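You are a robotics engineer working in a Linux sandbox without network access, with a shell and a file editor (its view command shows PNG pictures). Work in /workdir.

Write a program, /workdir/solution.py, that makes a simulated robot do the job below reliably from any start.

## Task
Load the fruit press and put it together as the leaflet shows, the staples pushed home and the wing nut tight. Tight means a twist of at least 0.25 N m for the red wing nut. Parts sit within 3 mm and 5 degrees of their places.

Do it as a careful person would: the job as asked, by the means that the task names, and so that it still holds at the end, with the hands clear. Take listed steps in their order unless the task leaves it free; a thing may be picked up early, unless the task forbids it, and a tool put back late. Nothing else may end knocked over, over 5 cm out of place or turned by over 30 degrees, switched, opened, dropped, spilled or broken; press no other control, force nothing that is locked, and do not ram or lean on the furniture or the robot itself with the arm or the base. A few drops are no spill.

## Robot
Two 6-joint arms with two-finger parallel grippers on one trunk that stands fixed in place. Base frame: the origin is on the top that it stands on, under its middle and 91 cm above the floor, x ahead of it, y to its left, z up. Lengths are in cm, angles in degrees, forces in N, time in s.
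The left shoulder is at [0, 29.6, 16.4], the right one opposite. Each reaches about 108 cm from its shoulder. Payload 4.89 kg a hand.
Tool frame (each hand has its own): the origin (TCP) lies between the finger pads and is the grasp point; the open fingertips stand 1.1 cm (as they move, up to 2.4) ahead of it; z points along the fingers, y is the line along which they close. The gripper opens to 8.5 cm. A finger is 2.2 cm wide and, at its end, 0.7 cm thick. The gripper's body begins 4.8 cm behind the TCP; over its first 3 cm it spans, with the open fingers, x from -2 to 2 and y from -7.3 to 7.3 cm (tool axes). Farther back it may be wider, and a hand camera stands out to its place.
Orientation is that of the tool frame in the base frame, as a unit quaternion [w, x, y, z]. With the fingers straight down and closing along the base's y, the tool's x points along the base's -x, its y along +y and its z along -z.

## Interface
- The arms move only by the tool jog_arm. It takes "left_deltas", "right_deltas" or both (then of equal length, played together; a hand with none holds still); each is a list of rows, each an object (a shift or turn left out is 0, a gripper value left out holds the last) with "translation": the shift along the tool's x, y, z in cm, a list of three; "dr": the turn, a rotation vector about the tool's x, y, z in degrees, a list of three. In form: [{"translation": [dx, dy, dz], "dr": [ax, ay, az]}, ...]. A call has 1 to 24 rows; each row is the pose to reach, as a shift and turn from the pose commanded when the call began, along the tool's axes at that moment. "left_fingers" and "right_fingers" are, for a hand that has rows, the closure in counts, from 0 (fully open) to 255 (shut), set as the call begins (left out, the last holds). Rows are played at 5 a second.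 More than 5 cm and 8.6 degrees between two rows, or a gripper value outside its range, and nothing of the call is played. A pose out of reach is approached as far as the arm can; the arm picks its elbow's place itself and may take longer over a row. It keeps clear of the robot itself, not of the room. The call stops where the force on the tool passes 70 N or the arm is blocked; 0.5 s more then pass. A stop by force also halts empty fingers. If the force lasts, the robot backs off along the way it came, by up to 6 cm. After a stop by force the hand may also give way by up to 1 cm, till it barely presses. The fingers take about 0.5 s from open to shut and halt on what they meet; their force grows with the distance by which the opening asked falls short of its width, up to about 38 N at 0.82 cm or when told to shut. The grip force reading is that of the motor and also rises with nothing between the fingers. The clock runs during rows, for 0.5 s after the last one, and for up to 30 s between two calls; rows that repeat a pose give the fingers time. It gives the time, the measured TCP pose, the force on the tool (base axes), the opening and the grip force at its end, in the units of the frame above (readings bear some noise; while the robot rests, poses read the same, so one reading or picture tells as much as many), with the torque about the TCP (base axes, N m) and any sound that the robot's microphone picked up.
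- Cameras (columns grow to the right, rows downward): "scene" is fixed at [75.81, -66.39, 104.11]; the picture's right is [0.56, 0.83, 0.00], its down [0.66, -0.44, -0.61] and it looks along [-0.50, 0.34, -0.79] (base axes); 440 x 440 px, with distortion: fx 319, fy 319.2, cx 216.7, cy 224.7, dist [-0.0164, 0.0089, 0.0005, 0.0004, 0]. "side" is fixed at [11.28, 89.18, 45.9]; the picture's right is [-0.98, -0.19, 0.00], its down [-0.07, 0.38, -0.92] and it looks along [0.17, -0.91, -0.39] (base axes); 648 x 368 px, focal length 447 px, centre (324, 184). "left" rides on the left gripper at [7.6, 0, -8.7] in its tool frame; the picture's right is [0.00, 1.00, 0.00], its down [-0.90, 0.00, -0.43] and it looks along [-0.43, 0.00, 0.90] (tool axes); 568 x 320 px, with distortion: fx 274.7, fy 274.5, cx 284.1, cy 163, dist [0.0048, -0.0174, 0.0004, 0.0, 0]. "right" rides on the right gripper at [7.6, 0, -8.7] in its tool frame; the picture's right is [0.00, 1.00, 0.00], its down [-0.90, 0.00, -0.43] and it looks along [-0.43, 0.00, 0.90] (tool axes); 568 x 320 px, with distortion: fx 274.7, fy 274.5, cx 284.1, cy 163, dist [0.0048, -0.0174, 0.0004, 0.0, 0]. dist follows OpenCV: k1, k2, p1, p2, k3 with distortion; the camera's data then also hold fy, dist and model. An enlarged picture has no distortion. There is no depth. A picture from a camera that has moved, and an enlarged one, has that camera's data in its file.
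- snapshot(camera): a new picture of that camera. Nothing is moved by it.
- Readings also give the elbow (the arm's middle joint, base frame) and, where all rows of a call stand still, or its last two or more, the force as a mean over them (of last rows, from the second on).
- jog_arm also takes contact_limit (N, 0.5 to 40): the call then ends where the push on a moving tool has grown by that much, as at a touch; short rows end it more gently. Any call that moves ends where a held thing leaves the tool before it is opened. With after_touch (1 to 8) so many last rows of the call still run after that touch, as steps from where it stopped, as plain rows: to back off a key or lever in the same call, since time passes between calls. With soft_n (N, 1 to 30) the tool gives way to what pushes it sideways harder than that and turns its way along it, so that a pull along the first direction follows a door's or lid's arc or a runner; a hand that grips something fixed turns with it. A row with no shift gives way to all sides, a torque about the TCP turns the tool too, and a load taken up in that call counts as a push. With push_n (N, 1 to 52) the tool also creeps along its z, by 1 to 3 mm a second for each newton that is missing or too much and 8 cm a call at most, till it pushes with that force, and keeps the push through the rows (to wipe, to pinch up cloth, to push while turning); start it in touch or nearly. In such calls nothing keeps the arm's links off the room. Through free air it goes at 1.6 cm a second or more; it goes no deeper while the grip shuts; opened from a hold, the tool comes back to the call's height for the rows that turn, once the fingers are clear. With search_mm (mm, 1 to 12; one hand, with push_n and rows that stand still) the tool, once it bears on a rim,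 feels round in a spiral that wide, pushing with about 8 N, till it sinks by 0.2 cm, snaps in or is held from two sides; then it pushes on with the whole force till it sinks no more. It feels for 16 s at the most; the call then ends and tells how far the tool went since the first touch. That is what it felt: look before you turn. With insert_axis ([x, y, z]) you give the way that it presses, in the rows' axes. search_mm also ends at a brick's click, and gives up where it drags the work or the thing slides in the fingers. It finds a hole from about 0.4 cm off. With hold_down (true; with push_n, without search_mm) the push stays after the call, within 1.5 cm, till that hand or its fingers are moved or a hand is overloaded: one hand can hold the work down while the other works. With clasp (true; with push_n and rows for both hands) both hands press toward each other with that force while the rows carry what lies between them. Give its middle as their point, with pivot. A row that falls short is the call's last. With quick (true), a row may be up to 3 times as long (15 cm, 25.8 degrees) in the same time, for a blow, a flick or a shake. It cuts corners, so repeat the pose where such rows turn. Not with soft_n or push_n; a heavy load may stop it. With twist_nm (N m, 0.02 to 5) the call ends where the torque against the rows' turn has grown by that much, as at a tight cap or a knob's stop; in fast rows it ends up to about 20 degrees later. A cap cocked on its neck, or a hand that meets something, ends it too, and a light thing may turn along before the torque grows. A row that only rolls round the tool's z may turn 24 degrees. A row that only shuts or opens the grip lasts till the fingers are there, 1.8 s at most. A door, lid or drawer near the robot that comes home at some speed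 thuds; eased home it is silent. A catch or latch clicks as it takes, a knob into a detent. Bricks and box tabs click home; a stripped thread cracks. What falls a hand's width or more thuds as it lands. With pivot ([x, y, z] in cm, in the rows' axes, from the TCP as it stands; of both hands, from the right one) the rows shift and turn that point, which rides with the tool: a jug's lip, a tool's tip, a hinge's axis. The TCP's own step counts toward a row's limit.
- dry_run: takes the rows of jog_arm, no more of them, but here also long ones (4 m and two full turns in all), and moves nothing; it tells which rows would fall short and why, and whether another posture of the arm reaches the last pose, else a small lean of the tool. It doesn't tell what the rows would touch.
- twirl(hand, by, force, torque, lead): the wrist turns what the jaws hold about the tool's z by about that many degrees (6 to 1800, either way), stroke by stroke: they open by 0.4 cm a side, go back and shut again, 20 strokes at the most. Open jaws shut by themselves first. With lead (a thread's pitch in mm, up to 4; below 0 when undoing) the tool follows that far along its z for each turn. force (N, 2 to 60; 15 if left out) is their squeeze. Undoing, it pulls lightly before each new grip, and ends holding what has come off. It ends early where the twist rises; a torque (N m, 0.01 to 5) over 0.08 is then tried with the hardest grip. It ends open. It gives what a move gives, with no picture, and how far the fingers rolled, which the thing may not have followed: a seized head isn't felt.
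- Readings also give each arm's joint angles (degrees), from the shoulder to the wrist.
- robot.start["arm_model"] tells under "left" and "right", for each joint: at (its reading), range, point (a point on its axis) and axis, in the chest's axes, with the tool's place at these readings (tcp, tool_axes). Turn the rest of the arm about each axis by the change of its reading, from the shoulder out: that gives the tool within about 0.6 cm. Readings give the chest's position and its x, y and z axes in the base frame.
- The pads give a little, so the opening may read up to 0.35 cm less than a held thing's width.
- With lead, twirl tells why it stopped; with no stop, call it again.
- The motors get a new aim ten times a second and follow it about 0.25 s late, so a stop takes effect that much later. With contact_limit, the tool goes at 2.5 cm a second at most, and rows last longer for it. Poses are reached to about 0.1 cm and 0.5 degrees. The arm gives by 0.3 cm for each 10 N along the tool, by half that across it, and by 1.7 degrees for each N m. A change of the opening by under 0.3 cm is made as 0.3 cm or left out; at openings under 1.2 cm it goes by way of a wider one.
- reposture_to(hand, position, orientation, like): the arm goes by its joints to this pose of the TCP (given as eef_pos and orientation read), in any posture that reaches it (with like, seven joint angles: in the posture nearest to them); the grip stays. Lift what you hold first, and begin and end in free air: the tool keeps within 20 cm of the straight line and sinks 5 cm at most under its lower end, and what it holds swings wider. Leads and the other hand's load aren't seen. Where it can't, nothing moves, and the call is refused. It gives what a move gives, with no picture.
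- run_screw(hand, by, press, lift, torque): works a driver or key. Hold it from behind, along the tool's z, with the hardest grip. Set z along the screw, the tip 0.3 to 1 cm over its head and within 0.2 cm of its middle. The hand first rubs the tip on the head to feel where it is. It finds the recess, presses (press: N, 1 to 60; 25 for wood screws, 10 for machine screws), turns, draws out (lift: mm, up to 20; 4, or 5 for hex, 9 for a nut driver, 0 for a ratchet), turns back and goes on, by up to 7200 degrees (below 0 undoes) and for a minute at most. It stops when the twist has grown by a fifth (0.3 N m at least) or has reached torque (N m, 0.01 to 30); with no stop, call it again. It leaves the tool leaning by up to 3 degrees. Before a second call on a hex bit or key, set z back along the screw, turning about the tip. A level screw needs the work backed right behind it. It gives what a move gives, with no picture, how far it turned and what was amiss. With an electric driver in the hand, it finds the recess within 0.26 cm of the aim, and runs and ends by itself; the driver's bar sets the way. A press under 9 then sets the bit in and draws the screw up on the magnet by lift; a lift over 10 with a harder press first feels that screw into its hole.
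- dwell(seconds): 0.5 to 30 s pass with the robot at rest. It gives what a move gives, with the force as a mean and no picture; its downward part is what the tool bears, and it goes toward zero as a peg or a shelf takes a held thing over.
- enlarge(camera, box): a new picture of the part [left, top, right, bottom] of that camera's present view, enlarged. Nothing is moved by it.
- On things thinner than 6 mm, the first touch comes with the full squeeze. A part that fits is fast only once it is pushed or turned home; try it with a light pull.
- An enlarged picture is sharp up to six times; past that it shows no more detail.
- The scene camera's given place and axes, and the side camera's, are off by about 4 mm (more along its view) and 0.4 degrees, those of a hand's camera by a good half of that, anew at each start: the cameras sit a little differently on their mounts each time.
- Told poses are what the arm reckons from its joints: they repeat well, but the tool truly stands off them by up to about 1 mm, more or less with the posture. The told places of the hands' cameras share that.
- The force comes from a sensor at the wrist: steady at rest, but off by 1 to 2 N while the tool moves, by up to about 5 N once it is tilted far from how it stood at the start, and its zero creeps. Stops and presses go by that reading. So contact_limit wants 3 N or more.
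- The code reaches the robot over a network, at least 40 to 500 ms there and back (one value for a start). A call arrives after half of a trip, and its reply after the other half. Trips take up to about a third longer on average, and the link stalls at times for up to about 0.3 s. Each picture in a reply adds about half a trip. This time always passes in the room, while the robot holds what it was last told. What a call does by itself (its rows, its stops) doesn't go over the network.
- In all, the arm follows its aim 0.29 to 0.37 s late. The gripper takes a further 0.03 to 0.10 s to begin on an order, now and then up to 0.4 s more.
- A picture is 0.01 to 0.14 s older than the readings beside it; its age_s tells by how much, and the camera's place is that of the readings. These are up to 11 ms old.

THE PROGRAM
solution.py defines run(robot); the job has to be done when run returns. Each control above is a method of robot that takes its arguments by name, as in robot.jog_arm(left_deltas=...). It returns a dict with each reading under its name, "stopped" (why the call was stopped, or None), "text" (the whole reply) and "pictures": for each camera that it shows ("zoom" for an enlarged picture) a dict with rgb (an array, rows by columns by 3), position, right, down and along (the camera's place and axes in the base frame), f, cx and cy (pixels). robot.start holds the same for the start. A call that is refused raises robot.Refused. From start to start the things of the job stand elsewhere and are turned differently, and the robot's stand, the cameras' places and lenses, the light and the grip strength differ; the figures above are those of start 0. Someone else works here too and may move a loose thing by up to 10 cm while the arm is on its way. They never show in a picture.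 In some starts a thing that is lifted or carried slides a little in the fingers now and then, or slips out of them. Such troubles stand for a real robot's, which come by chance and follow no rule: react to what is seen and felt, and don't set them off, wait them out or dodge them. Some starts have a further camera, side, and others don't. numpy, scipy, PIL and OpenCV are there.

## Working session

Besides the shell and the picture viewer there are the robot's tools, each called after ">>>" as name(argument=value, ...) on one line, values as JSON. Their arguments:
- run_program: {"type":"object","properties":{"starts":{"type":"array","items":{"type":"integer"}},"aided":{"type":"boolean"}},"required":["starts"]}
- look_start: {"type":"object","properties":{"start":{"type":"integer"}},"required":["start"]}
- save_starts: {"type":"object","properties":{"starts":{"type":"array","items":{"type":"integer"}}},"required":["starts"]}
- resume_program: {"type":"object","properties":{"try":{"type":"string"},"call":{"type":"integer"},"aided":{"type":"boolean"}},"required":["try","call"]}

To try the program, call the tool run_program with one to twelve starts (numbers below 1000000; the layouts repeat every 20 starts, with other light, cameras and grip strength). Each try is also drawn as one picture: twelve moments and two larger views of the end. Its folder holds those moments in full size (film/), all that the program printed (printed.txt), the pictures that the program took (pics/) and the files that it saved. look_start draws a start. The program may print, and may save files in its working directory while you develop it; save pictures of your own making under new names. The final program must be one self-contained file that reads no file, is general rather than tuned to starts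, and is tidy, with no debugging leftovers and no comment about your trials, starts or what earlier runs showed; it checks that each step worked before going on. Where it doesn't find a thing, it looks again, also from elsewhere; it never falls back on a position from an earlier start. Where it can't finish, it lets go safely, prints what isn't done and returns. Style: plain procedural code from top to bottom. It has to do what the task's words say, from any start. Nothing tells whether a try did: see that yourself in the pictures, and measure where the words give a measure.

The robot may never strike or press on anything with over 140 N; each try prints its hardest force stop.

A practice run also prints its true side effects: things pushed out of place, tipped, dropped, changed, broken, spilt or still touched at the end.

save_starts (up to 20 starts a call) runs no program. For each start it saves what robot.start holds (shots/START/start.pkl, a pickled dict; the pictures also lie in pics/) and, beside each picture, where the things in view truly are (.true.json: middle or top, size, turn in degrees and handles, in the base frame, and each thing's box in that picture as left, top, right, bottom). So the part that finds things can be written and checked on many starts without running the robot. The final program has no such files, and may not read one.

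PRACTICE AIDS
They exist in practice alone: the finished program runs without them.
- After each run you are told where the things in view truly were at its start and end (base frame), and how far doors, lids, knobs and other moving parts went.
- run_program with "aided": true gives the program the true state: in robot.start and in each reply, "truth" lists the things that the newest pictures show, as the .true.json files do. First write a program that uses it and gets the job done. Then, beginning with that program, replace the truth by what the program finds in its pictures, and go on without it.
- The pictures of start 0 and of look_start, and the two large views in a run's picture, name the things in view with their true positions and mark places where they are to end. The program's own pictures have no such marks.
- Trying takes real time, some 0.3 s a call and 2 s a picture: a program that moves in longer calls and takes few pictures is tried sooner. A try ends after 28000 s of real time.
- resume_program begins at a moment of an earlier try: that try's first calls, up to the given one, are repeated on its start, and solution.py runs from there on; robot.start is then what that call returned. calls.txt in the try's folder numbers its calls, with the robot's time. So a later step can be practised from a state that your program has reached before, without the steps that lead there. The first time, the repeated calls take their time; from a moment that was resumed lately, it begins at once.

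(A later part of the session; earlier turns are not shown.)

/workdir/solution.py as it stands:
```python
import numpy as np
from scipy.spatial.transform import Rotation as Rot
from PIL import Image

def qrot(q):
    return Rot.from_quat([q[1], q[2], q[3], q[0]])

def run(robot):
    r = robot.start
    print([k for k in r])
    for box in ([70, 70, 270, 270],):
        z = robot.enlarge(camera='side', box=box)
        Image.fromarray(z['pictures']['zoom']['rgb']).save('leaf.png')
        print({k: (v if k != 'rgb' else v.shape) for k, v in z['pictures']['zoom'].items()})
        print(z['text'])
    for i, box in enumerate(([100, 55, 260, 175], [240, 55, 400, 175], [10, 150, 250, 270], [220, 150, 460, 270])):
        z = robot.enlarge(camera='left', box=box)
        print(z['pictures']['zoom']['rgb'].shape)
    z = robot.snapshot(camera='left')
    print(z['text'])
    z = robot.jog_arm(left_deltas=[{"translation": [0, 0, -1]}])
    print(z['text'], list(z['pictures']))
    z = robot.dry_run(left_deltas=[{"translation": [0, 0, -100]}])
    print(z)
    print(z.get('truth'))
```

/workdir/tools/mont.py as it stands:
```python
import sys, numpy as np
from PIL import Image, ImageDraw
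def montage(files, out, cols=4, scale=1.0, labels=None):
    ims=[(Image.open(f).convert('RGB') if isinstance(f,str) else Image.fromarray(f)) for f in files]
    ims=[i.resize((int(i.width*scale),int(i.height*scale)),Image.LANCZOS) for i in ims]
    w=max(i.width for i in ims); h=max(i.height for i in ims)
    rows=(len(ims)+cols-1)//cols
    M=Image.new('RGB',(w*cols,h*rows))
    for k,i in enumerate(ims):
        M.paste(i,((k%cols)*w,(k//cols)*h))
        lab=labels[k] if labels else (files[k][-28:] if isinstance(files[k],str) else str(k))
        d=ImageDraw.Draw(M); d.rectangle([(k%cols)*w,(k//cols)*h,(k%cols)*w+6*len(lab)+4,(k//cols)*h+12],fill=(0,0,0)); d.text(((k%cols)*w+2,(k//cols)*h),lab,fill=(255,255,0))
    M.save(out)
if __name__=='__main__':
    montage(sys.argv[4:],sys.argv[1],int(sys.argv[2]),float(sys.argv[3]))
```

>>> run_program(starts=[0], aided=true)

```text
start 0: the program ran to its end; ended at 2 s after 8 calls; force stops 0; side effects: none; picture: runs/002_start0/film.png
truly, at the start (base frame, cm): fruit press pan middle [37.4, -0.8, 9.5], turned -88.0 degrees; press basket half middle [48.0, 35.0, 5.5], turned -88.0 degrees; basket staple middle [25.4, 31.3, 4.0], turned -93.0 degrees; apple pulp bag middle [36.4, -49.4, 2.6], turned -1.0 degrees; half moon board middle [17.9, -33.1, 2.2], turned -46.0 degrees; pressing block middle [37.9, 41.2, 2.0], turned 111.0 degrees; press basket half middle [34.3, 26.3, 5.5], turned -93.0 degrees; basket staple middle [25.7, 36.3, 4.0], turned -93.0 degrees; apple pulp bag middle [35.1, -20.6, 3.8], turned -112.0 degrees; half moon board middle [17.1, -9.6, 1.4], turned -68.0 degrees; pressing block middle [13.5, 15.1, 1.2], turned -93.0 degrees; pressure plate middle [23.1, -47.3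, 2.0], turned -12.0 degrees; brass thrust washer middle [34.1, -42.0, 2.2], turned -89.0 degrees; red wing nut middle [34.0, -35.2, 2.7], turned 1.0 degrees; fruit press leaflet middle [62.2, -1.5, 13.3], turned -92.0 degrees
truly, at the end (base frame, cm): fruit press pan middle [37.4, -0.8, 9.5], turned -88.0 degrees; press basket half middle [48.0, 35.0, 5.5], turned -88.0 degrees; basket staple middle [25.4, 31.3, 4.0], turned -93.0 degrees; apple pulp bag middle [36.4, -49.4, 2.6], turned -1.0 degrees; half moon board middle [17.9, -33.1, 2.2], turned -46.0 degrees; pressing block middle [37.9, 41.2, 2.0], turned 111.0 degrees; press basket half middle [34.3, 26.3, 5.5], turned -93.0 degrees; basket staple middle [25.7, 36.3, 4.0], turned -93.0 degrees; apple pulp bag middle [35.1, -20.6, 3.8], turned -112.0 degrees; half moon board middle [17.1, -9.6, 1.4], turned -68.0 degrees; pressing block middle [13.5, 15.1, 1.2], turned -93.0 degrees; pressure plate middle [23.1, -47.3, 2.0], turned -12.0 degrees; brass thrust washer middle [34.1, -42.0, 2.2], turned -89.0 degrees; red wing nut middle [34.0, -35.2, 2.7], turned 1.0 degrees; fruit press leaflet middle [62.2, -1.5, 13.3], turned -92.0 degrees
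ilt': 11, 'foot_top_z': [-0.1, 4.1]}, {'name': 'brass thrust washer', 'centre': [34.1, -42.0, 2.2], 'size': [3.6, 3.6, 0.4], 'yaw': -89.0, 'tilt': 0, 'foot_top_z': [2.0, 2.4]}, {'name': 'red wing nut', 'centre': [34.0, -35.2, 2.7], 'size': [9.6, 3.6, 3.0], 'yaw': 1.0, 'tilt': 0, 'foot_top_z': [1.2, 4.2]}, {'name': 'fruit press leaflet', 'centre': [62.2, -1.5, 13.3], 'size': [42.0, 19.3, 26.5], 'yaw': -92.0, 'tilt': 0, 'foot_top_z': [0.0, 26.5]}], 'pictures': {}}
[{'name': 'fruit press pan', 'centre': [37.4, -0.8, 9.5], 'size': [21.6, 24.1, 19.0], 'yaw': -88.0, 'tilt': 0, 'foot_top_z': [0.0, 19.0]}, {'name': 'press basket half', 'centre': [48.0, 35.0, 5.5], 'size': [17.8, 6.8, 8.5], 'yaw': -88.0, 'tilt': 0, 'foot_top_z': [1.2, 9.7]}, {'name': 'basket staple', 'centre': [25.4, 31.3, 4.0], 'size': [1.0, 3.6, 4.8], 'yaw': -93.0, 'tilt': 0, 'foot_top_z': [1.6, 6.4]}, {'name': 'apple pulp bag', 'centre': [36.4, -49.4, 2.6], 'size': [11.2, 4.7, 5.2], 'yaw': -1.0, 'tilt': 0, 'foot_top_z': [0.0, 5.2]}, {'name': 'half moon board', 'centre': [17.9, -33.1, 2.2], 'size': [11.9, 5.1, 2.8], 'yaw': -46.0, 'tilt': 8, 'foot_top_z': [0.0, 4.4]}, {'name': 'pressing block', 'centre': [37.9, 41.2, 2.0], 'size': [2.2, 8.6, 2.4], 'yaw': 111.0, 'tilt': 17, 'foot_top_z': [0.0, 3.9]}, {'name': 'press basket half', 'centre': [34.3, 26.3, 5.5], 'size': [17.8, 6.8, 8.5], 'yaw': -93.0, 'tilt': 0, 'foot_top_z': [1.2, 9.7]}, {'name': 'basket staple', 'centre': [25.7, 36.3, 4.0], 'size': [1.0, 3.6, 4.8], 'yaw': -93.0, 'tilt': 0, 'foot_top_z': [1.6, 6.4]}, {'name': 'apple pulp bag', 'centre': [35.1, -20.6, 3.8], 'size': [11.2, 4.7, 5.2], 'yaw': -112.0, 'tilt': 0, 'foot_top_z': [1.2, 6.4]}, {'name': 'half moon board', 'centre': [17.1, -9.6, 1.4], 'size': [11.9, 5.1, 2.8], 'yaw': -68.0, 'tilt': 0, 'foot_top_z':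 [0.0, 2.8]}, {'name': 'pressing block', 'centre': [13.5, 15.1, 1.2], 'size': [2.2, 8.6, 2.4], 'yaw': -93.0, 'tilt': 0, 'foot_top_z': [0.0, 2.4]}, {'name': 'pressure plate', 'centre': [23.1, -47.3, 2.0], 'size': [8.6, 8.2, 2.4], 'yaw': -12.0, 'tilt': 11, 'foot_top_z': [-0.1, 4.1]}, {'name': 'brass thrust washer', 'centre': [34.1, -42.0, 2.2], 'size': [3.6, 3.6, 0.4], 'yaw': -89.0, 'tilt': 0, 'foot_top_z': [2.0, 2.4]}, {'name': 'red wing nut', 'centre': [34.0, -35.2, 2.7], 'size': [9.6, 3.6, 3.0], 'yaw': 1.0, 'tilt': 0, 'foot_top_z': [1.2, 4.2]}, {'name': 'fruit press leaflet', 'centre': [62.2, -1.5, 13.3], 'size': [42.0, 19.3, 26.5], 'yaw': -92.0, 'tilt': 0, 'foot_top_z': [0.0, 26.5]}]
```

```bash
cd /workdir; ls -R runs | head -40; cut -c1-400 runs/002_start0/printed.txt | head -70; cat runs/002_start0/calls.txt | cut -c1-200
```

```text
runs:
002_start0

runs/002_start0:
calls.txt
film
film.png
leaf.png
pics
printed.txt
solution.py

runs/002_start0/film:
00_0s.png
01_0s.png
02_0s.png
03_0s.png
04_0s.png
05_0s.png
06_2s.png
07_2s.png
08_2s.png
09_2s.png
10_2s.png
11_2s.png

runs/002_start0/pics:
000_left.json
000_left.png
000_right.json
000_right.png
000_scene.json
000_scene.png
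000_side.json
000_side.png
001_zoom.json
001_zoom.png
002_zoom.json
002_zoom.png
003_zoom.json
['stopped', 'text', 'time', 'left_eef_pos', 'left_orientation', 'left_contact_force', 'left_torque', 'left_finger_gap', 'left_grip_force', 'left_joint angles', 'left_elbow', 'right_eef_pos', 'right_orientation', 'right_contact_force', 'right_torque', 'right_finger_gap', 'right_grip_force', 'right_joint angles', 'right_elbow', 'chest position', 'chest axes', 'truth', 'pictures', 'arm_model']
{'position': array([11.28, 89.18, 45.9 ]), 'right': array([-0.9826, -0.1856,  0.    ]), 'down': array([-0.0717,  0.3793, -0.9225]), 'along': array([ 0.1712, -0.9065, -0.386 ]), 'f': 823.2, 'cx': 596.2, 'cy': 209.8, 'age_s': 0.028, 'rgb': (368, 648, 3)}
1.84 times; it has an f, cx and cy of its own
(319, 568, 3)
(319, 568, 3)
(319, 568, 3)
(319, 568, 3)
taken
time: 1.6
left_eef_pos: [55.97, 2.73, 36.98]
left_orientation: [0.0, 0.001, 1.0, -0.001]
left_contact_force: [-0.3, 0.2, -0.6]
left_torque: [-0.04, -0.03, -0.02]
left_finger_gap: 8.53
left_grip_force: 0.0
left_joint angles: [26.0, 18.0, 0.0, 65.7, 83.7, 89.9, 25.9]
left_elbow: [17.49, 35.61, 56.8]
right_eef_pos: [21.47, -78.82, 36.87]
right_orientation: [0.0, 0.0, 1.0, 0.001]
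right_contact_force: [-0.3, 0.0, 0.1]
right_torque: [0.0, -0.04, 0.0]
right_finger_gap: 8.53
right_grip_force: 0.0
right_joint angles: [-86.8, -15.5, 0.0, 100.0, 84.4, 90.0, -86.8]
right_elbow: [6.1, -30.6, 57.4]
left joints allow a turn about the tool's z of: [200.0, -150.0]
chest position: [-0.02, 0.01, 16.4]
chest axes: [[1.0, 0.0, 0.0], [0.0, 1.0, 0.0], [0.0, 0.0, 1.0]] []
{'stopped': None, 'text': 'left hand would fall short: row 1 (row 1: joint 3 at its end (1 is at the shoulder); short by 81.7 cm and 0.0 degrees; no clear posture reaches the last pose from here)', 'left hand would fall short': 'row 1 (row 1: joint 3 at its end (1 is at the shoulder); short by 81.7 cm and 0.0 degrees; no clear posture reaches the last pose from here)', 'truth': [{'name': 'fruit pr
[{'name': 'fruit press pan', 'centre': [37.4, -0.8, 9.5], 'size': [21.6, 24.1, 19.0], 'yaw': -88.0, 'tilt': 0, 'foot_top_z': [0.0, 19.0]}, {'name': 'press basket half', 'centre': [48.0, 35.0, 5.5], 'size': [17.8, 6.8, 8.5], 'yaw': -88.0, 'tilt': 0, 'foot_top_z': [1.2, 9.7]}, {'name': 'basket staple', 'centre': [25.4, 31.3, 4.0], 'size': [1.0, 3.6, 4.8], 'yaw': -93.0, 'tilt': 0, 'foot_top_z': [1.6,
1 0.1 s enlarge
2 0.3 s enlarge
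3 0.4 s enlarge
4 0.5 s enlarge
5 0.6 s enlarge
6 0.7 s snapshot
7 1.6 s jog_arm
8 1.6 s dry_run
```

View /workdir/runs/002_start0/film.png

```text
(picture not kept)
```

```bash
cd /workdir; cat > tools/lib0.py <<'EOF'
import numpy as np, cv2, pickle
from scipy.spatial.transform import Rotation as Rot
from PIL import Image
S = {}
def note(r):
    for k, v in r.items():
        if k != 'pictures': S[k] = v
    return r
def pose(h):
    q = S[h + '_orientation']
    return np.array(S[h + '_eef_pos'], float), Rot.from_quat([q[1], q[2], q[3], q[0]]).as_matrix()
def rz(a): return Rot.from_euler('z', a, degrees=True).as_matrix()
def ry(a): return Rot.from_euler('y', a, degrees=True).as_matrix()
def rx(a): return Rot.from_euler('x', a, degrees=True).as_matrix()
DOWN = np.diag([-1.0, 1.0, -1.0])
def down(yaw=0, pitch=0): return rz(yaw) @ ry(-pitch) @ DOWN
def go(robot, h, p, R=None, step=4.0, turn=8.0, fingers=None, **kw):
    p = np.array(p, float)
    for _ in range(6):
        p0, R0 = pose(h)
        R1 = R0 if R is None else R
        d = R0.T @ (p - p0); w = Rot.from_matrix(R0.T @ R1).as_rotvec(degrees=True)
        n = int(max(1, np.ceil(np.linalg.norm(d) / step), np.ceil(np.linalg.norm(w) / turn)))
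        m = min(n, 24)
        rows = [{'translation': list(map(float, d * (i + 1) / n)), 'dr': list(map(float, w * (i + 1) / n))} for i in range(m)]
        a = {h + '_deltas': rows}; a.update(kw)
        if fingers is not None: a[h + '_fingers'] = int(fingers)
        r = note(robot.jog_arm(**a))
        if r['stopped']: print('stopped', r['stopped']); return r
        if m == n: break
    return r
def cam_pose(c, yaw, pitch):
    R = down(yaw, pitch)
    return np.array(c, float) - R @ np.array([7.6, 0, -8.7]), R
def snap(robot, cam, name=None):
    z = robot.snapshot(camera=cam)['pictures'][cam]
    if name: Image.fromarray(z['rgb']).save(name + '.png'); pickle.dump(z, open(name + '.pkl', 'wb'))
    return z
def zoom(robot, cam, box, name=None):
    z = robot.enlarge(camera=cam, box=[int(b) for b in box])['pictures']['zoom']
    if name: Image.fromarray(z['rgb']).save(name + '.png'); pickle.dump(z, open(name + '.pkl', 'wb'))
    return z
def proj(c, P):
    d = np.asarray(P, float) - c['position']
    z = d @ c['along']
    return np.stack([c['cx'] + c['f'] * (d @ c['right']) / z, c['cy'] + c['f'] * (d @ c['down']) / z], -1)
EOF
cat tools/lib0.py > solution.py; cat >> solution.py <<'EOF'
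def run(robot):
    note(robot.start)
    p, R = cam_pose([36, -1.5, 36], 0, 28)
    go(robot, 'left', p, R)
    print(pose('left'), p)
    c = snap(robot, 'left', 'L')
    k = 0
    for zz in (19, 12, 4.5):
        for y in (13.5, 3.5, -6.5, -16.5):
            P = np.array([52.6 + zz * 19.3 / 26.5, y, zz])
            p, R = cam_pose(P + 24 * np.array([-0.72, 0, 0.69]), 0, 28)
            go(robot, 'left', p, R)
            c = snap(robot, 'left')
            u, v = proj(c, P)
            zoom(robot, 'left', [u - 90, v - 55, u + 90, v + 55], 'leaf%02d' % k); k += 1
EOF
```

```text
(no output)
```

>>> run_program(starts=[0], aided=true)

```text
start 0: the program ran to its end; ended at 23 s after 38 calls; force stops 0; side effects: none; picture: runs/003_start0/film.png
truly, at the start (base frame, cm): fruit press pan middle [37.4, -0.8, 9.5], turned -88.0 degrees; press basket half middle [48.0, 35.0, 5.5], turned -88.0 degrees; basket staple middle [25.4, 31.3, 4.0], turned -93.0 degrees; apple pulp bag middle [36.4, -49.4, 2.6], turned -1.0 degrees; half moon board middle [17.9, -33.1, 2.2], turned -46.0 degrees; pressing block middle [37.9, 41.2, 2.0], turned 111.0 degrees; press basket half middle [34.3, 26.3, 5.5], turned -93.0 degrees; basket staple middle [25.7, 36.3, 4.0], turned -93.0 degrees; apple pulp bag middle [35.1, -20.6, 3.8], turned -112.0 degrees; half moon board middle [17.1, -9.6, 1.4], turned -68.0 degrees; pressing block middle [13.5, 15.1, 1.2], turned -93.0 degrees; pressure plate middle [23.1, -47.3, 2.0], turned -12.0 degrees; brass thrust washer middle [34.1, -42.0, 2.2], turned -89.0 degrees; red wing nut middle [34.0, -35.2, 2.7], turned 1.0 degrees; fruit press leaflet middle [62.2, -1.5, 13.3], turned -92.0 degrees
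truly, at the end (base frame, cm): fruit press pan middle [37.4, -0.8, 9.5], turned -88.0 degrees; press basket half middle [48.0, 35.0, 5.5], turned -88.0 degrees; basket staple middle [25.4, 31.3, 4.0], turned -93.0 degrees; apple pulp bag middle [36.4, -49.4, 2.6], turned -1.0 degrees; half moon board middle [17.9, -33.1, 2.2], turned -46.0 degrees; pressing block middle [37.9, 41.2, 2.0], turned 111.0 degrees; press basket half middle [34.3, 26.3, 5.5], turned -93.0 degrees; basket staple middle [25.7, 36.3, 4.0], turned -93.0 degrees; apple pulp bag middle [35.1, -20.6, 3.8], turned -112.0 degrees; half moon board middle [17.1, -9.6, 1.4], turned -68.0 degrees; pressing block middle [13.5, 15.1, 1.2], turned -93.0 degrees; pressure plate middle [23.1, -47.3, 2.0], turned -12.0 degrees; brass thrust washer middle [34.1, -42.0, 2.2], turned -89.0 degrees; red wing nut middle [34.0, -35.2, 2.7], turned 1.0 degrees; fruit press leaflet middle [62.2, -1.5, 13.3], turned -92.0 degrees; dark press board middle [35.5, -31.5, 1.6], turned -89.0 degrees
(array([46.79, -1.45, 31.91]), array([[-8.81896095e-01, -4.86024301e-04,  4.71443572e-01],
       [ 4.86024301e-04,  9.99998000e-01,  1.94009700e-03],
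       [-4.71443572e-01,  1.94009700e-03, -8.81894095e-01]])) [46.7948043  -1.5        31.88633982]
```

```bash
cd /workdir; python3 - <<'EOF'
import sys; sys.path.insert(0,'tools')
from mont import montage
from PIL import Image
import numpy as np
ims=[np.array(Image.open('runs/003_start0/leaf%02d.png'%k))[::-1,::-1][:,60:-60].copy() for k in range(12)]
montage(ims,'v/a.png',4,1.0)
EOF
```

```text
(no output)
```

View /workdir/v/a.png

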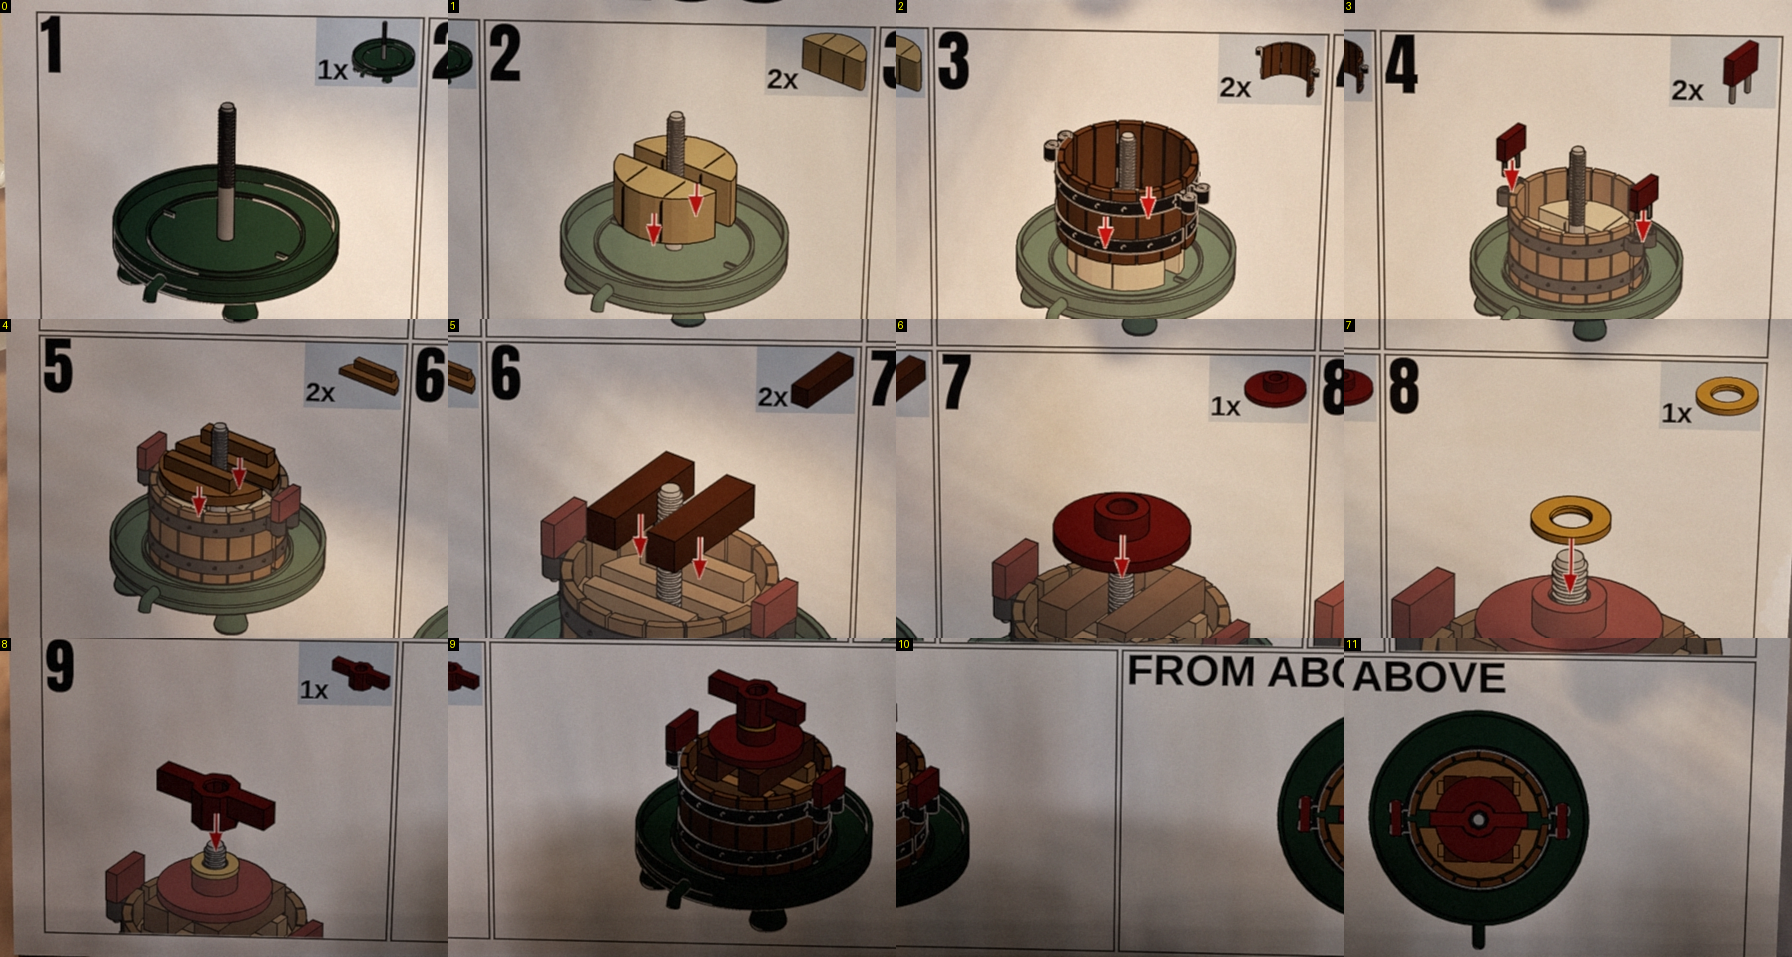

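```bash
cd /workdir; cat tools/lib0.py > solution.py; cat >> solution.py <<'EOF'
def look(robot, h, P, dist, yaw, pitch, half, name):
    P = np.array(P, float)
    R = down(yaw, pitch)
    al = R @ np.array([-0.43, 0, 0.9028])
    up = R @ np.array([0.9028, 0, 0.43])
    d = al * np.cos(np.radians(10)) + up * np.sin(np.radians(10))
    p, R = cam_pose(P - dist * d, yaw, pitch)
    go(robot, h, p, R); go(robot, h, p, R)
    c = {'position': p + R @ np.array([7.6, 0, -8.7]), 'along': al, 'down': -up, 'right': R[:, 1], 'f': 274.7, 'cx': 284.1, 'cy': 163}
    u, v = proj(c, P)
    hp = half * 274.7 / dist
    zoom(robot, h, [max(0, u - hp * 1.775), max(0, v - hp), min(568, u + hp * 1.775), v + hp], name)
def run(robot):
    note(robot.start)
    L = lambda y, z: [52.6 + z * 19.3 / 26.5 + (y + 1.5) * 0.035, y, z]
    go(robot, 'left', [46, 0, 36], down(0, 28))
    look(robot, 'left', L(-15.3, 4.0), 24, 0, 38, 3.4, 'above')
    look(robot, 'left', L(-1.8, 4.5), 24, 0, 38, 3.6, 'final')
    look(robot, 'left', L(3.5, 18.5), 24, 0, 38, 3.2, 's2')
    look(robot, 'left', L(13.5, 11.8), 24, 0, 38, 3.2, 's5')
    go(robot, 'left', [40, 0, 40], down(0, 0))
    look(robot, 'left', [37.4, -0.8, 4], 38, 0, -15, 13, 'pan_top')
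    look(robot, 'left', [37.4, -0.8, 9], 36, 0, 20, 13, 'pan_side')
    look(robot, 'left', [37.4, -0.8, 18], 20, 0, 20, 3, 'spindle')
    go(robot, 'left', [36, 20, 40], down(0, 0))
    look(robot, 'left', [34.3, 26.3, 9], 25, 0, -15, 6, 'half_top')
    look(robot, 'left', [34.3, 26.3, 5], 28, 0, 20, 7, 'half_side')
    look(robot, 'left', [34.3, 26.3, 5], 28, -90, 20, 7, 'half_side2')
    look(robot, 'left', [25.5, 33.8, 4], 24, -90, 20, 4, 'staple_side')
    look(robot, 'left', [25.5, 33.8, 4], 24, -90, -15, 4, 'staple_top')
    go(robot, 'left', [36, 35, 40], down(0, 0))
    go(robot, 'right', [30, -45, 36], down(0, 0))
    look(robot, 'right', [34, -38, 3], 24, 0, -15, 5, 'nut_top')
    look(robot, 'right', [34, -38, 3], 24, 60, 20, 4, 'nut_side')
    look(robot, 'right', [35.1, -20.6, 5], 26, 0, -15, 6, 'bag_top')
    look(robot, 'right', [35.1, -20.6, 4], 26, 60, 20, 5, 'bag_side')
    look(robot, 'right', [17.1, -9.6, 2], 26, 90, -15, 6.5, 'moon_top')
    look(robot, 'right', [17.1, -9.6, 2], 26, 110, 20, 4, 'moon_side')
    look(robot, 'right', [23.1, -47.3, 2], 26, -90, -10, 5, 'plate_top')
EOF
```

```text
(no output)
```

>>> run_program(starts=[0])

```text
start 0: the program ran to its end; ended at 69 s after 62 calls; force stops 0; side effects: none; picture: runs/004_start0/film.png
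truly, at the start (base frame, cm): fruit press pan middle [37.4, -0.8, 9.5], turned -88.0 degrees; press basket half middle [48.0, 35.0, 5.5], turned -88.0 degrees; basket staple middle [25.4, 31.3, 4.0], turned -93.0 degrees; apple pulp bag middle [36.4, -49.4, 2.6], turned -1.0 degrees; half moon board middle [17.9, -33.1, 2.2], turned -46.0 degrees; pressing block middle [37.9, 41.2, 2.0], turned 111.0 degrees; press basket half middle [34.3, 26.3, 5.5], turned -93.0 degrees; basket staple middle [25.7, 36.3, 4.0], turned -93.0 degrees; apple pulp bag middle [35.1, -20.6, 3.8], turned -112.0 degrees; half moon board middle [17.1, -9.6, 1.4], turned -68.0 degrees; pressing block middle [13.5, 15.1, 1.2], turned -93.0 degrees; pressure plate middle [23.1, -47.3, 2.0], turned -12.0 degrees; brass thrust washer middle [34.1, -42.0, 2.2], turned -89.0 degrees; red wing nut middle [34.0, -35.2, 2.7], turned 1.0 degrees; fruit press leaflet middle [62.2, -1.5, 13.3], turned -92.0 degrees
truly, at the end (base frame, cm): fruit press pan middle [37.4, -0.8, 9.5], turned -88.0 degrees; press basket half middle [48.0, 35.0, 5.5], turned -88.0 degrees; basket staple middle [25.4, 31.3, 4.0], turned -93.0 degrees; apple pulp bag middle [36.4, -49.4, 2.6], turned -1.0 degrees; half moon board middle [17.9, -33.1, 2.2], turned -46.0 degrees; pressing block middle [37.9, 41.2, 2.0], turned 111.0 degrees; press basket half middle [34.3, 26.3, 5.5], turned -93.0 degrees; basket staple middle [25.7, 36.3, 4.0], turned -93.0 degrees; apple pulp bag middle [35.1, -20.6, 3.8], turned -112.0 degrees; half moon board middle [17.1, -9.6, 1.4], turned -68.0 degrees; pressing block middle [13.5, 15.1, 1.2], turned -93.0 degrees; pressure plate middle [23.1, -47.3, 2.0], turned -12.0 degrees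; brass thrust washer middle [34.1, -42.0, 2.2], turned -89.0 degrees; red wing nut middle [34.0, -35.2, 2.7], turned 1.0 degrees; dark press board middle [35.5, -31.5, 1.6], turned -89.0 degrees; beech press board middle [35.2, 26.2, 1.9], turned -93.0 degrees
```

```bash
cd /workdir; python3 - <<'EOF'
import sys; sys.path.insert(0,'tools')
from mont import montage
from PIL import Image
import numpy as np
def g(n,gam=0.6):
    a=np.array(Image.open('runs/004_start0/%s.png'%n))[::-1,::-1]
    return (255*(a/255.)**gam).astype(np.uint8)
N='above final s2 s5'.split()
montage([g(n)[:,84:-84].copy() for n in N],'v/a.png',2,2.0,N)
N='pan_top pan_side spindle half_top half_side half_side2 staple_side staple_top nut_top nut_side bag_top bag_side moon_top moon_side plate_top'.split()
montage([g(n,0.8) for n in N],'v/b.png',3,1.0,N)
EOF
```

```text
(no output)
```

View /workdir/v/a.png

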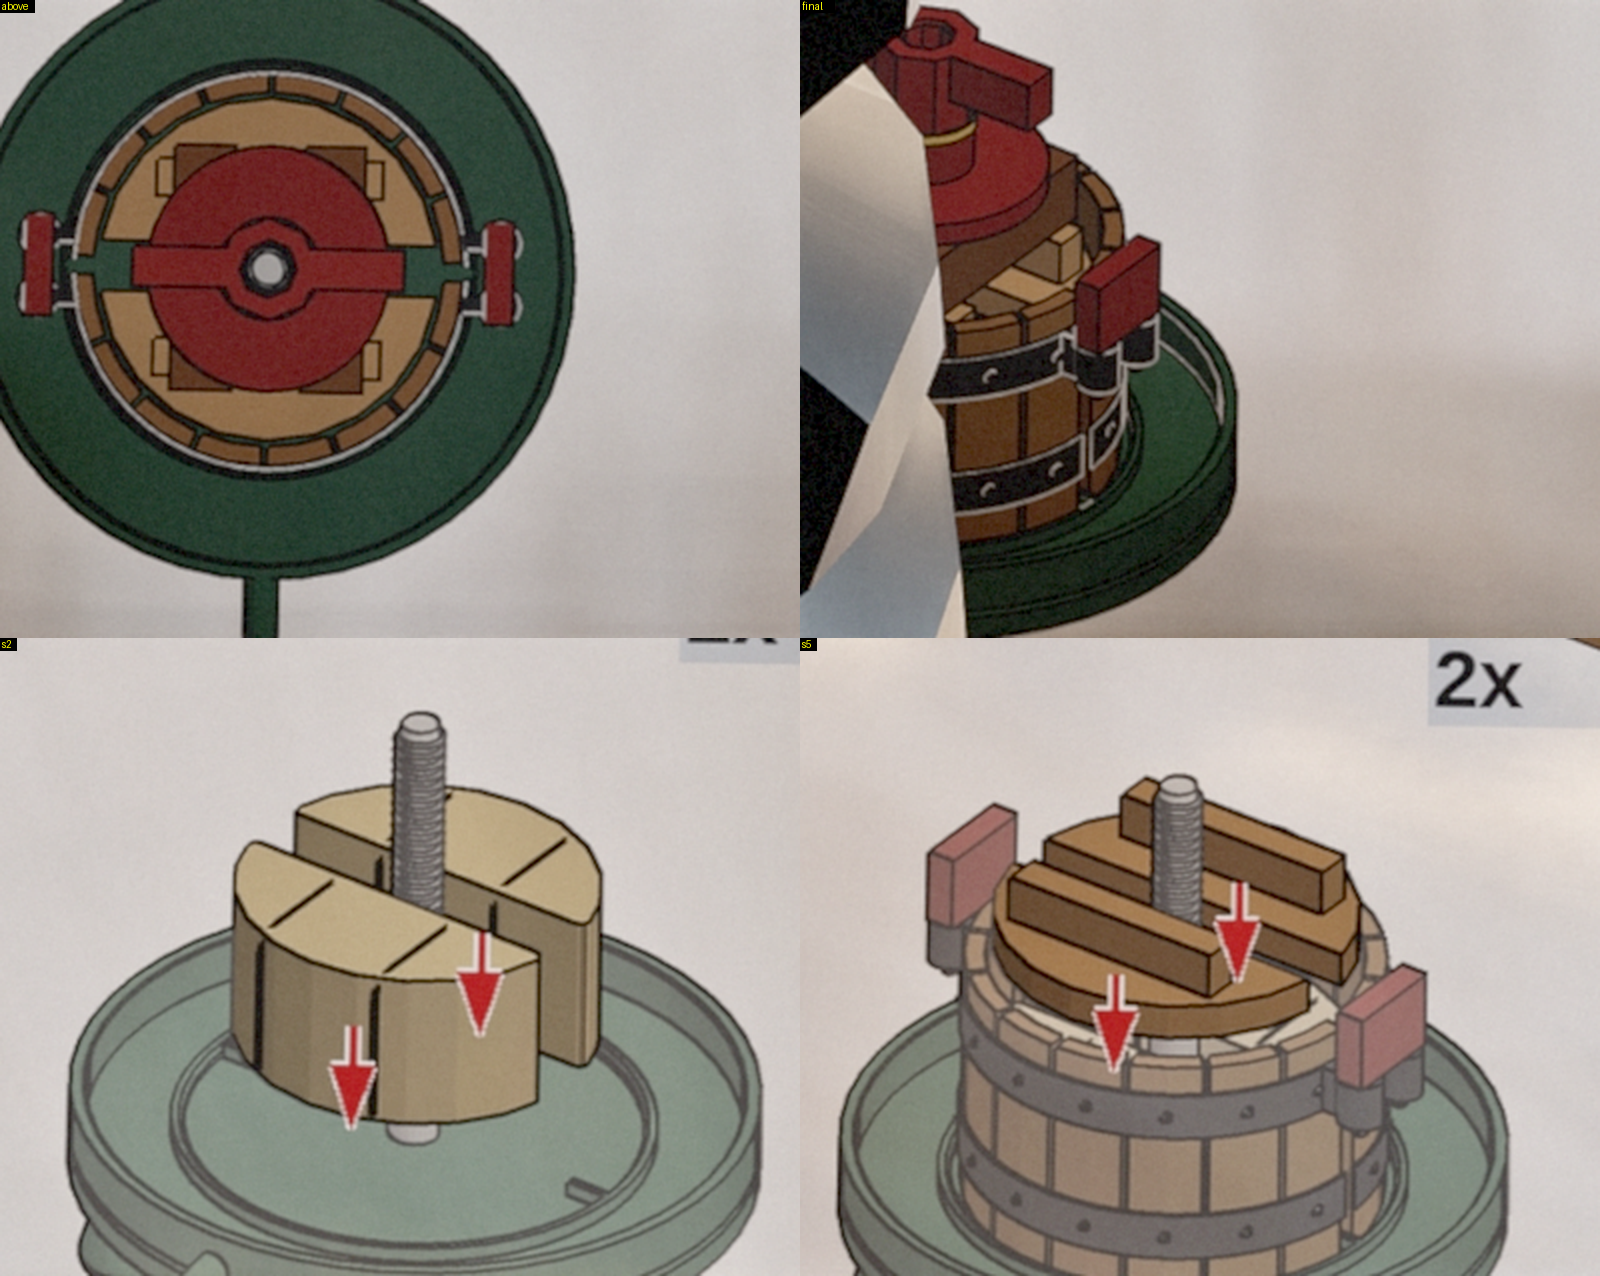

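View /workdir/v/b.png

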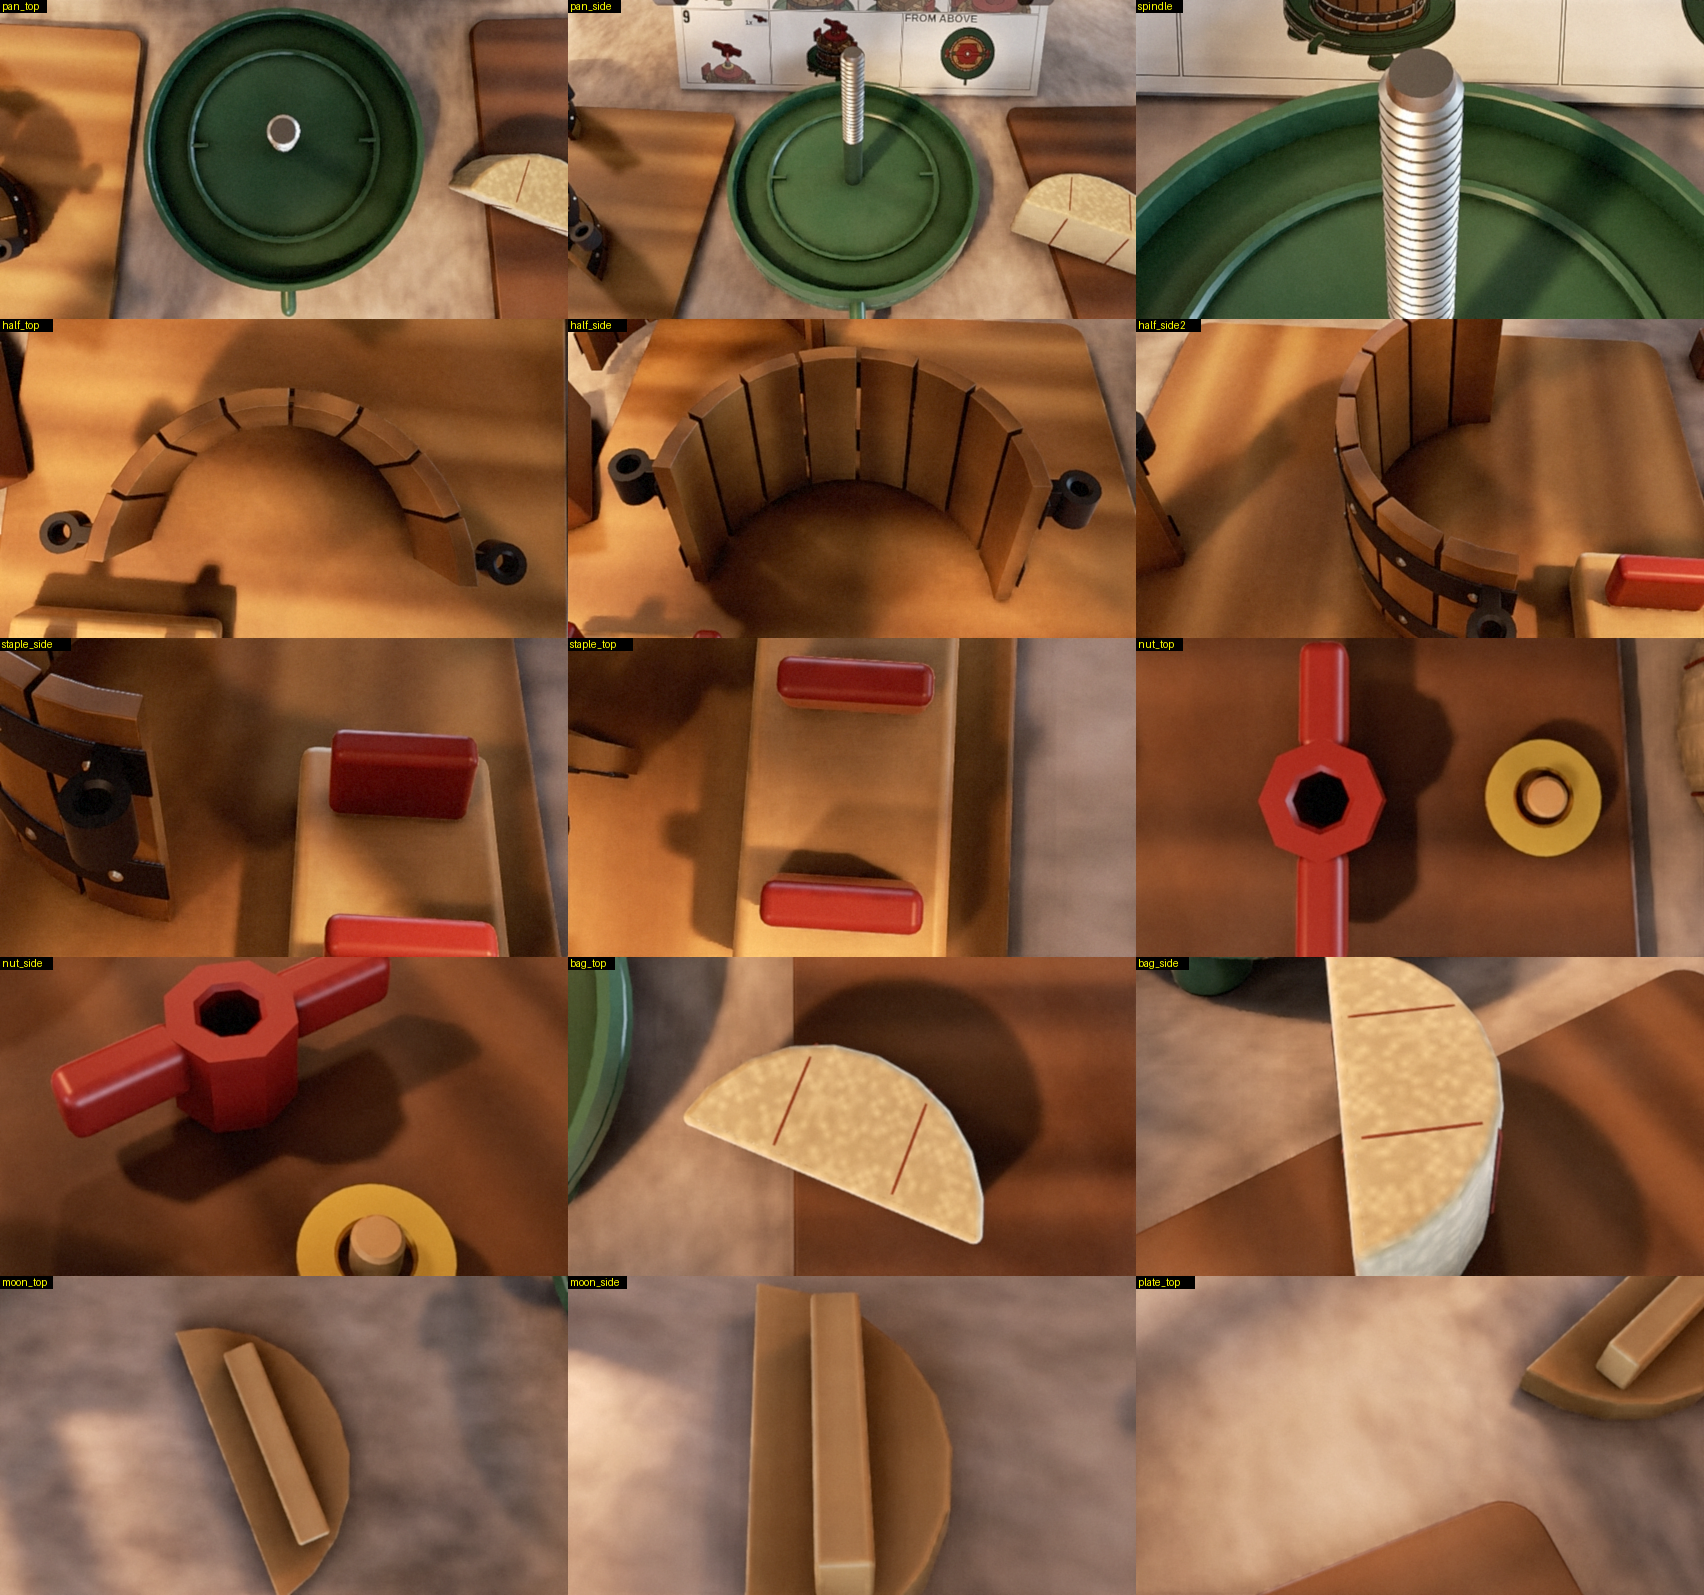

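```bash
cd /workdir
cat > tools/kin_test.py <<'EOF'
import pickle, numpy as np
from scipy.spatial.transform import Rotation as Rot
SIDE={'left':-1,'right':1}
def ik(h,p,R):
    s=SIDE[h]; base=np.array([6,-42*s,16.4])
    w=p-24.2*R[:,2]-base
    psi=np.arctan2(w[1],w[0])-np.arcsin(s*13.4/np.hypot(w[0],w[1]))
    f=np.array([np.cos(psi),np.sin(psi),0]); n=np.array([-f[1],f[0],0])
    u=np.cross(R[:,2],n); u/=np.linalg.norm(u)
    a=w-10*u; r,z=a@f,a[2]
    q4=np.arccos((r*r+z*z-42.5**2-39.2**2)/(2*42.5*39.2))
    q2=np.arctan2(r,z)-np.arctan2(39.2*np.sin(q4),42.5+39.2*np.cos(q4))
    q5=q2+q4+np.pi/2-np.arctan2(u@f,u[2])
    q6=np.pi/2-s*np.arcsin(R[:,2]@n)
    q7=s*np.arctan2(-(u@R[:,1]),-(u@R[:,0]))
    return np.degrees([s*psi,q2,0,q4,q5,q6,q7])
for i in range(0,20,4):
    s=pickle.load(open(f'shots/{i}/start.pkl','rb'))
    for h in SIDE:
        q=s[h+'_orientation']; R=Rot.from_quat([q[1],q[2],q[3],q[0]]).as_matrix()
        m=s['arm_model'][h]
        print(h,np.round(ik(h,np.array(s[h+'_eef_pos']),R),1),s[h+'_joint angles'],m['point'][0], np.round(np.linalg.norm(np.diff(np.array(m['point']+[m['tcp']]),axis=0),axis=1),2))
        c=s['pictures'][h]; print('   cam in tool', np.round(R.T@(c['position']-s[h+'_eef_pos']),2), np.round(R.T@c['along'],4), c['cx'],c['cy'],c['dist'])
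z=pickle.load(open('runs/004_start0/plate_top.pkl','rb')); print(z['position'],z['along'],z['right'])
EOF
python3 tools/kin_test.py
python3 - <<'EOF'
import pickle, sys
sys.path.insert(0,'tools')
from mont import montage
ims=[pickle.load(open(f'shots/{i}/start.pkl','rb'))['pictures']['side']['rgb'] for i in (1,3,8,12,13,17)]
montage(ims,'v/a.png',3,1.0,['1','3','8','12','13','17'])
EOF
```

```text
left [ 26.   17.9   0.   67.2  85.2  89.9 -25.8] [26.0, 17.8, 0.0, 67.3, 85.2, 89.9, 25.9] [6.0, 42.0, 0.0] [13.8   0.   44.48 39.2  12.69 14.15 14.21]
   cam in tool [ 7.51 -0.03 -8.66] [-4.300e-01  6.000e-04  9.028e-01] 284.1 163.0 [ 0.0048 -0.0174  0.0004  0.      0.    ]
right [-86.8 -15.5   0.  100.   84.4  90.   86.8] [-86.8, -15.5, 0.0, 100.0, 84.4, 90.0, -86.8] [6.0, -42.0, 0.0] [13.8   0.   44.47 39.2  12.7  14.14 14.2 ]
   cam in tool [ 7.61  0.01 -8.68] [-4.301e-01 -1.000e-04  9.028e-01] 284.1 163.0 [ 0.0048 -0.0174  0.0004  0.      0.    ]
left [ 36.9   2.7   0.   84.9  87.6  90.  -36.9] [36.9, 2.7, 0.0, 84.9, 87.6, 90.0, 37.0] [6.0, 42.0, 0.0] [13.8   0.   44.48 39.2  12.7  14.13 14.21]
   cam in tool [ 7.55 -0.08 -8.67] [-0.4307  0.0011  0.9025] 284.1 163.0 [ 0.0048 -0.0174  0.0004  0.      0.    ]
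right [ 0.4 14.6  0.  84.3 99.  90.  -0.4] [0.4, 14.6, 0.0, 84.3, 99.0, 90.0, 0.4] [6.0, -42.0, 0.0] [13.8   0.   44.47 39.21 12.7  14.14 14.2 ]
   cam in tool [ 7.6   0.04 -8.65] [-4.301e-01  5.000e-04  9.029e-01] 284.1 163.0 [ 0.0048 -0.0174  0.0004  0.      0.    ]
left [ 26.6  18.5   0.   71.4  89.9  90.  -26.6] [26.6, 18.5, 0.0, 71.4, 90.0, 90.0, 26.6] [6.0, 42.0, 0.0] [13.8   0.   44.47 39.2  12.71 14.14 14.21]
   cam in tool [ 7.59 -0.03 -8.67] [-4.316e-01 -7.000e-04  9.021e-01] 284.1 163.0 [ 0.0048 -0.0174  0.0004  0.      0.    ]
right [ 0.4 14.6  0.  84.4 99.  90.  -0.3] [0.4, 14.6, 0.0, 84.4, 99.0, 90.0, 0.4] [6.0, -42.0, 0.0] [13.8   0.   44.47 39.19 12.7  14.14 14.21]
   cam in tool [ 7.54  0.03 -8.66] [-0.4306 -0.0011  0.9025] 284.1 163.0 [ 0.0048 -0.0174  0.0004  0.      0.    ]
left [ 24.   15.5   0.   77.3  93.   89.9 -24.1] [24.0, 15.6, 0.0, 77.2, 92.9, 90.0, 24.1] [6.0, 42.0, 0.0] [13.8   0.   44.48 39.2  12.7  14.14 14.2 ]
   cam in tool [ 7.5  -0.05 -8.67] [-0.4296  0.002   0.9031] 284.1 163.0 [ 0.0048 -0.0174  0.0004  0.      0.    ]
right [-23.8  -1.7   0.   90.5  88.7  90.   23.8] [-23.8, -1.7, 0.0, 90.5, 88.8, 90.0, -23.8] [6.0, -42.0, 0.0] [13.8   0.   44.47 39.2  12.69 14.15 14.2 ]
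   cam in tool [ 7.57  0.05 -8.65] [-0.4314  0.0013  0.9021] 284.1 163.0 [ 0.0048 -0.0174  0.0004  0.      0.    ]
left [ 31.9  11.3   0.   85.6  96.9  90.  -31.9] [31.9, 11.2, 0.0, 85.6, 96.9, 90.0, 31.9] [6.0, 42.0, 0.0] [13.8   0.   44.48 39.21 12.7  14.14 14.21]
   cam in tool [ 7.53 -0.01 -8.66] [-0.4305 -0.0016  0.9025] 284.1 163.0 [ 0.0048 -0.0174  0.0004  0.      0.    ]
right [-19.5  -2.9   0.  101.6  98.7  90.1  19.6] [-19.5, -2.9, 0.0, 101.6, 98.7, 90.1, -19.6] [6.0, -42.0, 0.0] [13.8   0.   44.48 39.2  12.7  14.14 14.2 ]
   cam in tool [ 7.62 -0.02 -8.68] [-0.4301 -0.001   0.9028] 284.1 163.0 [ 0.0048 -0.0174  0.0004  0.      0.    ]
[ 28.05 -29.81  24.19] [-0.5166  0.3854 -0.7646] [-0.4099 -0.8954 -0.1743]
```

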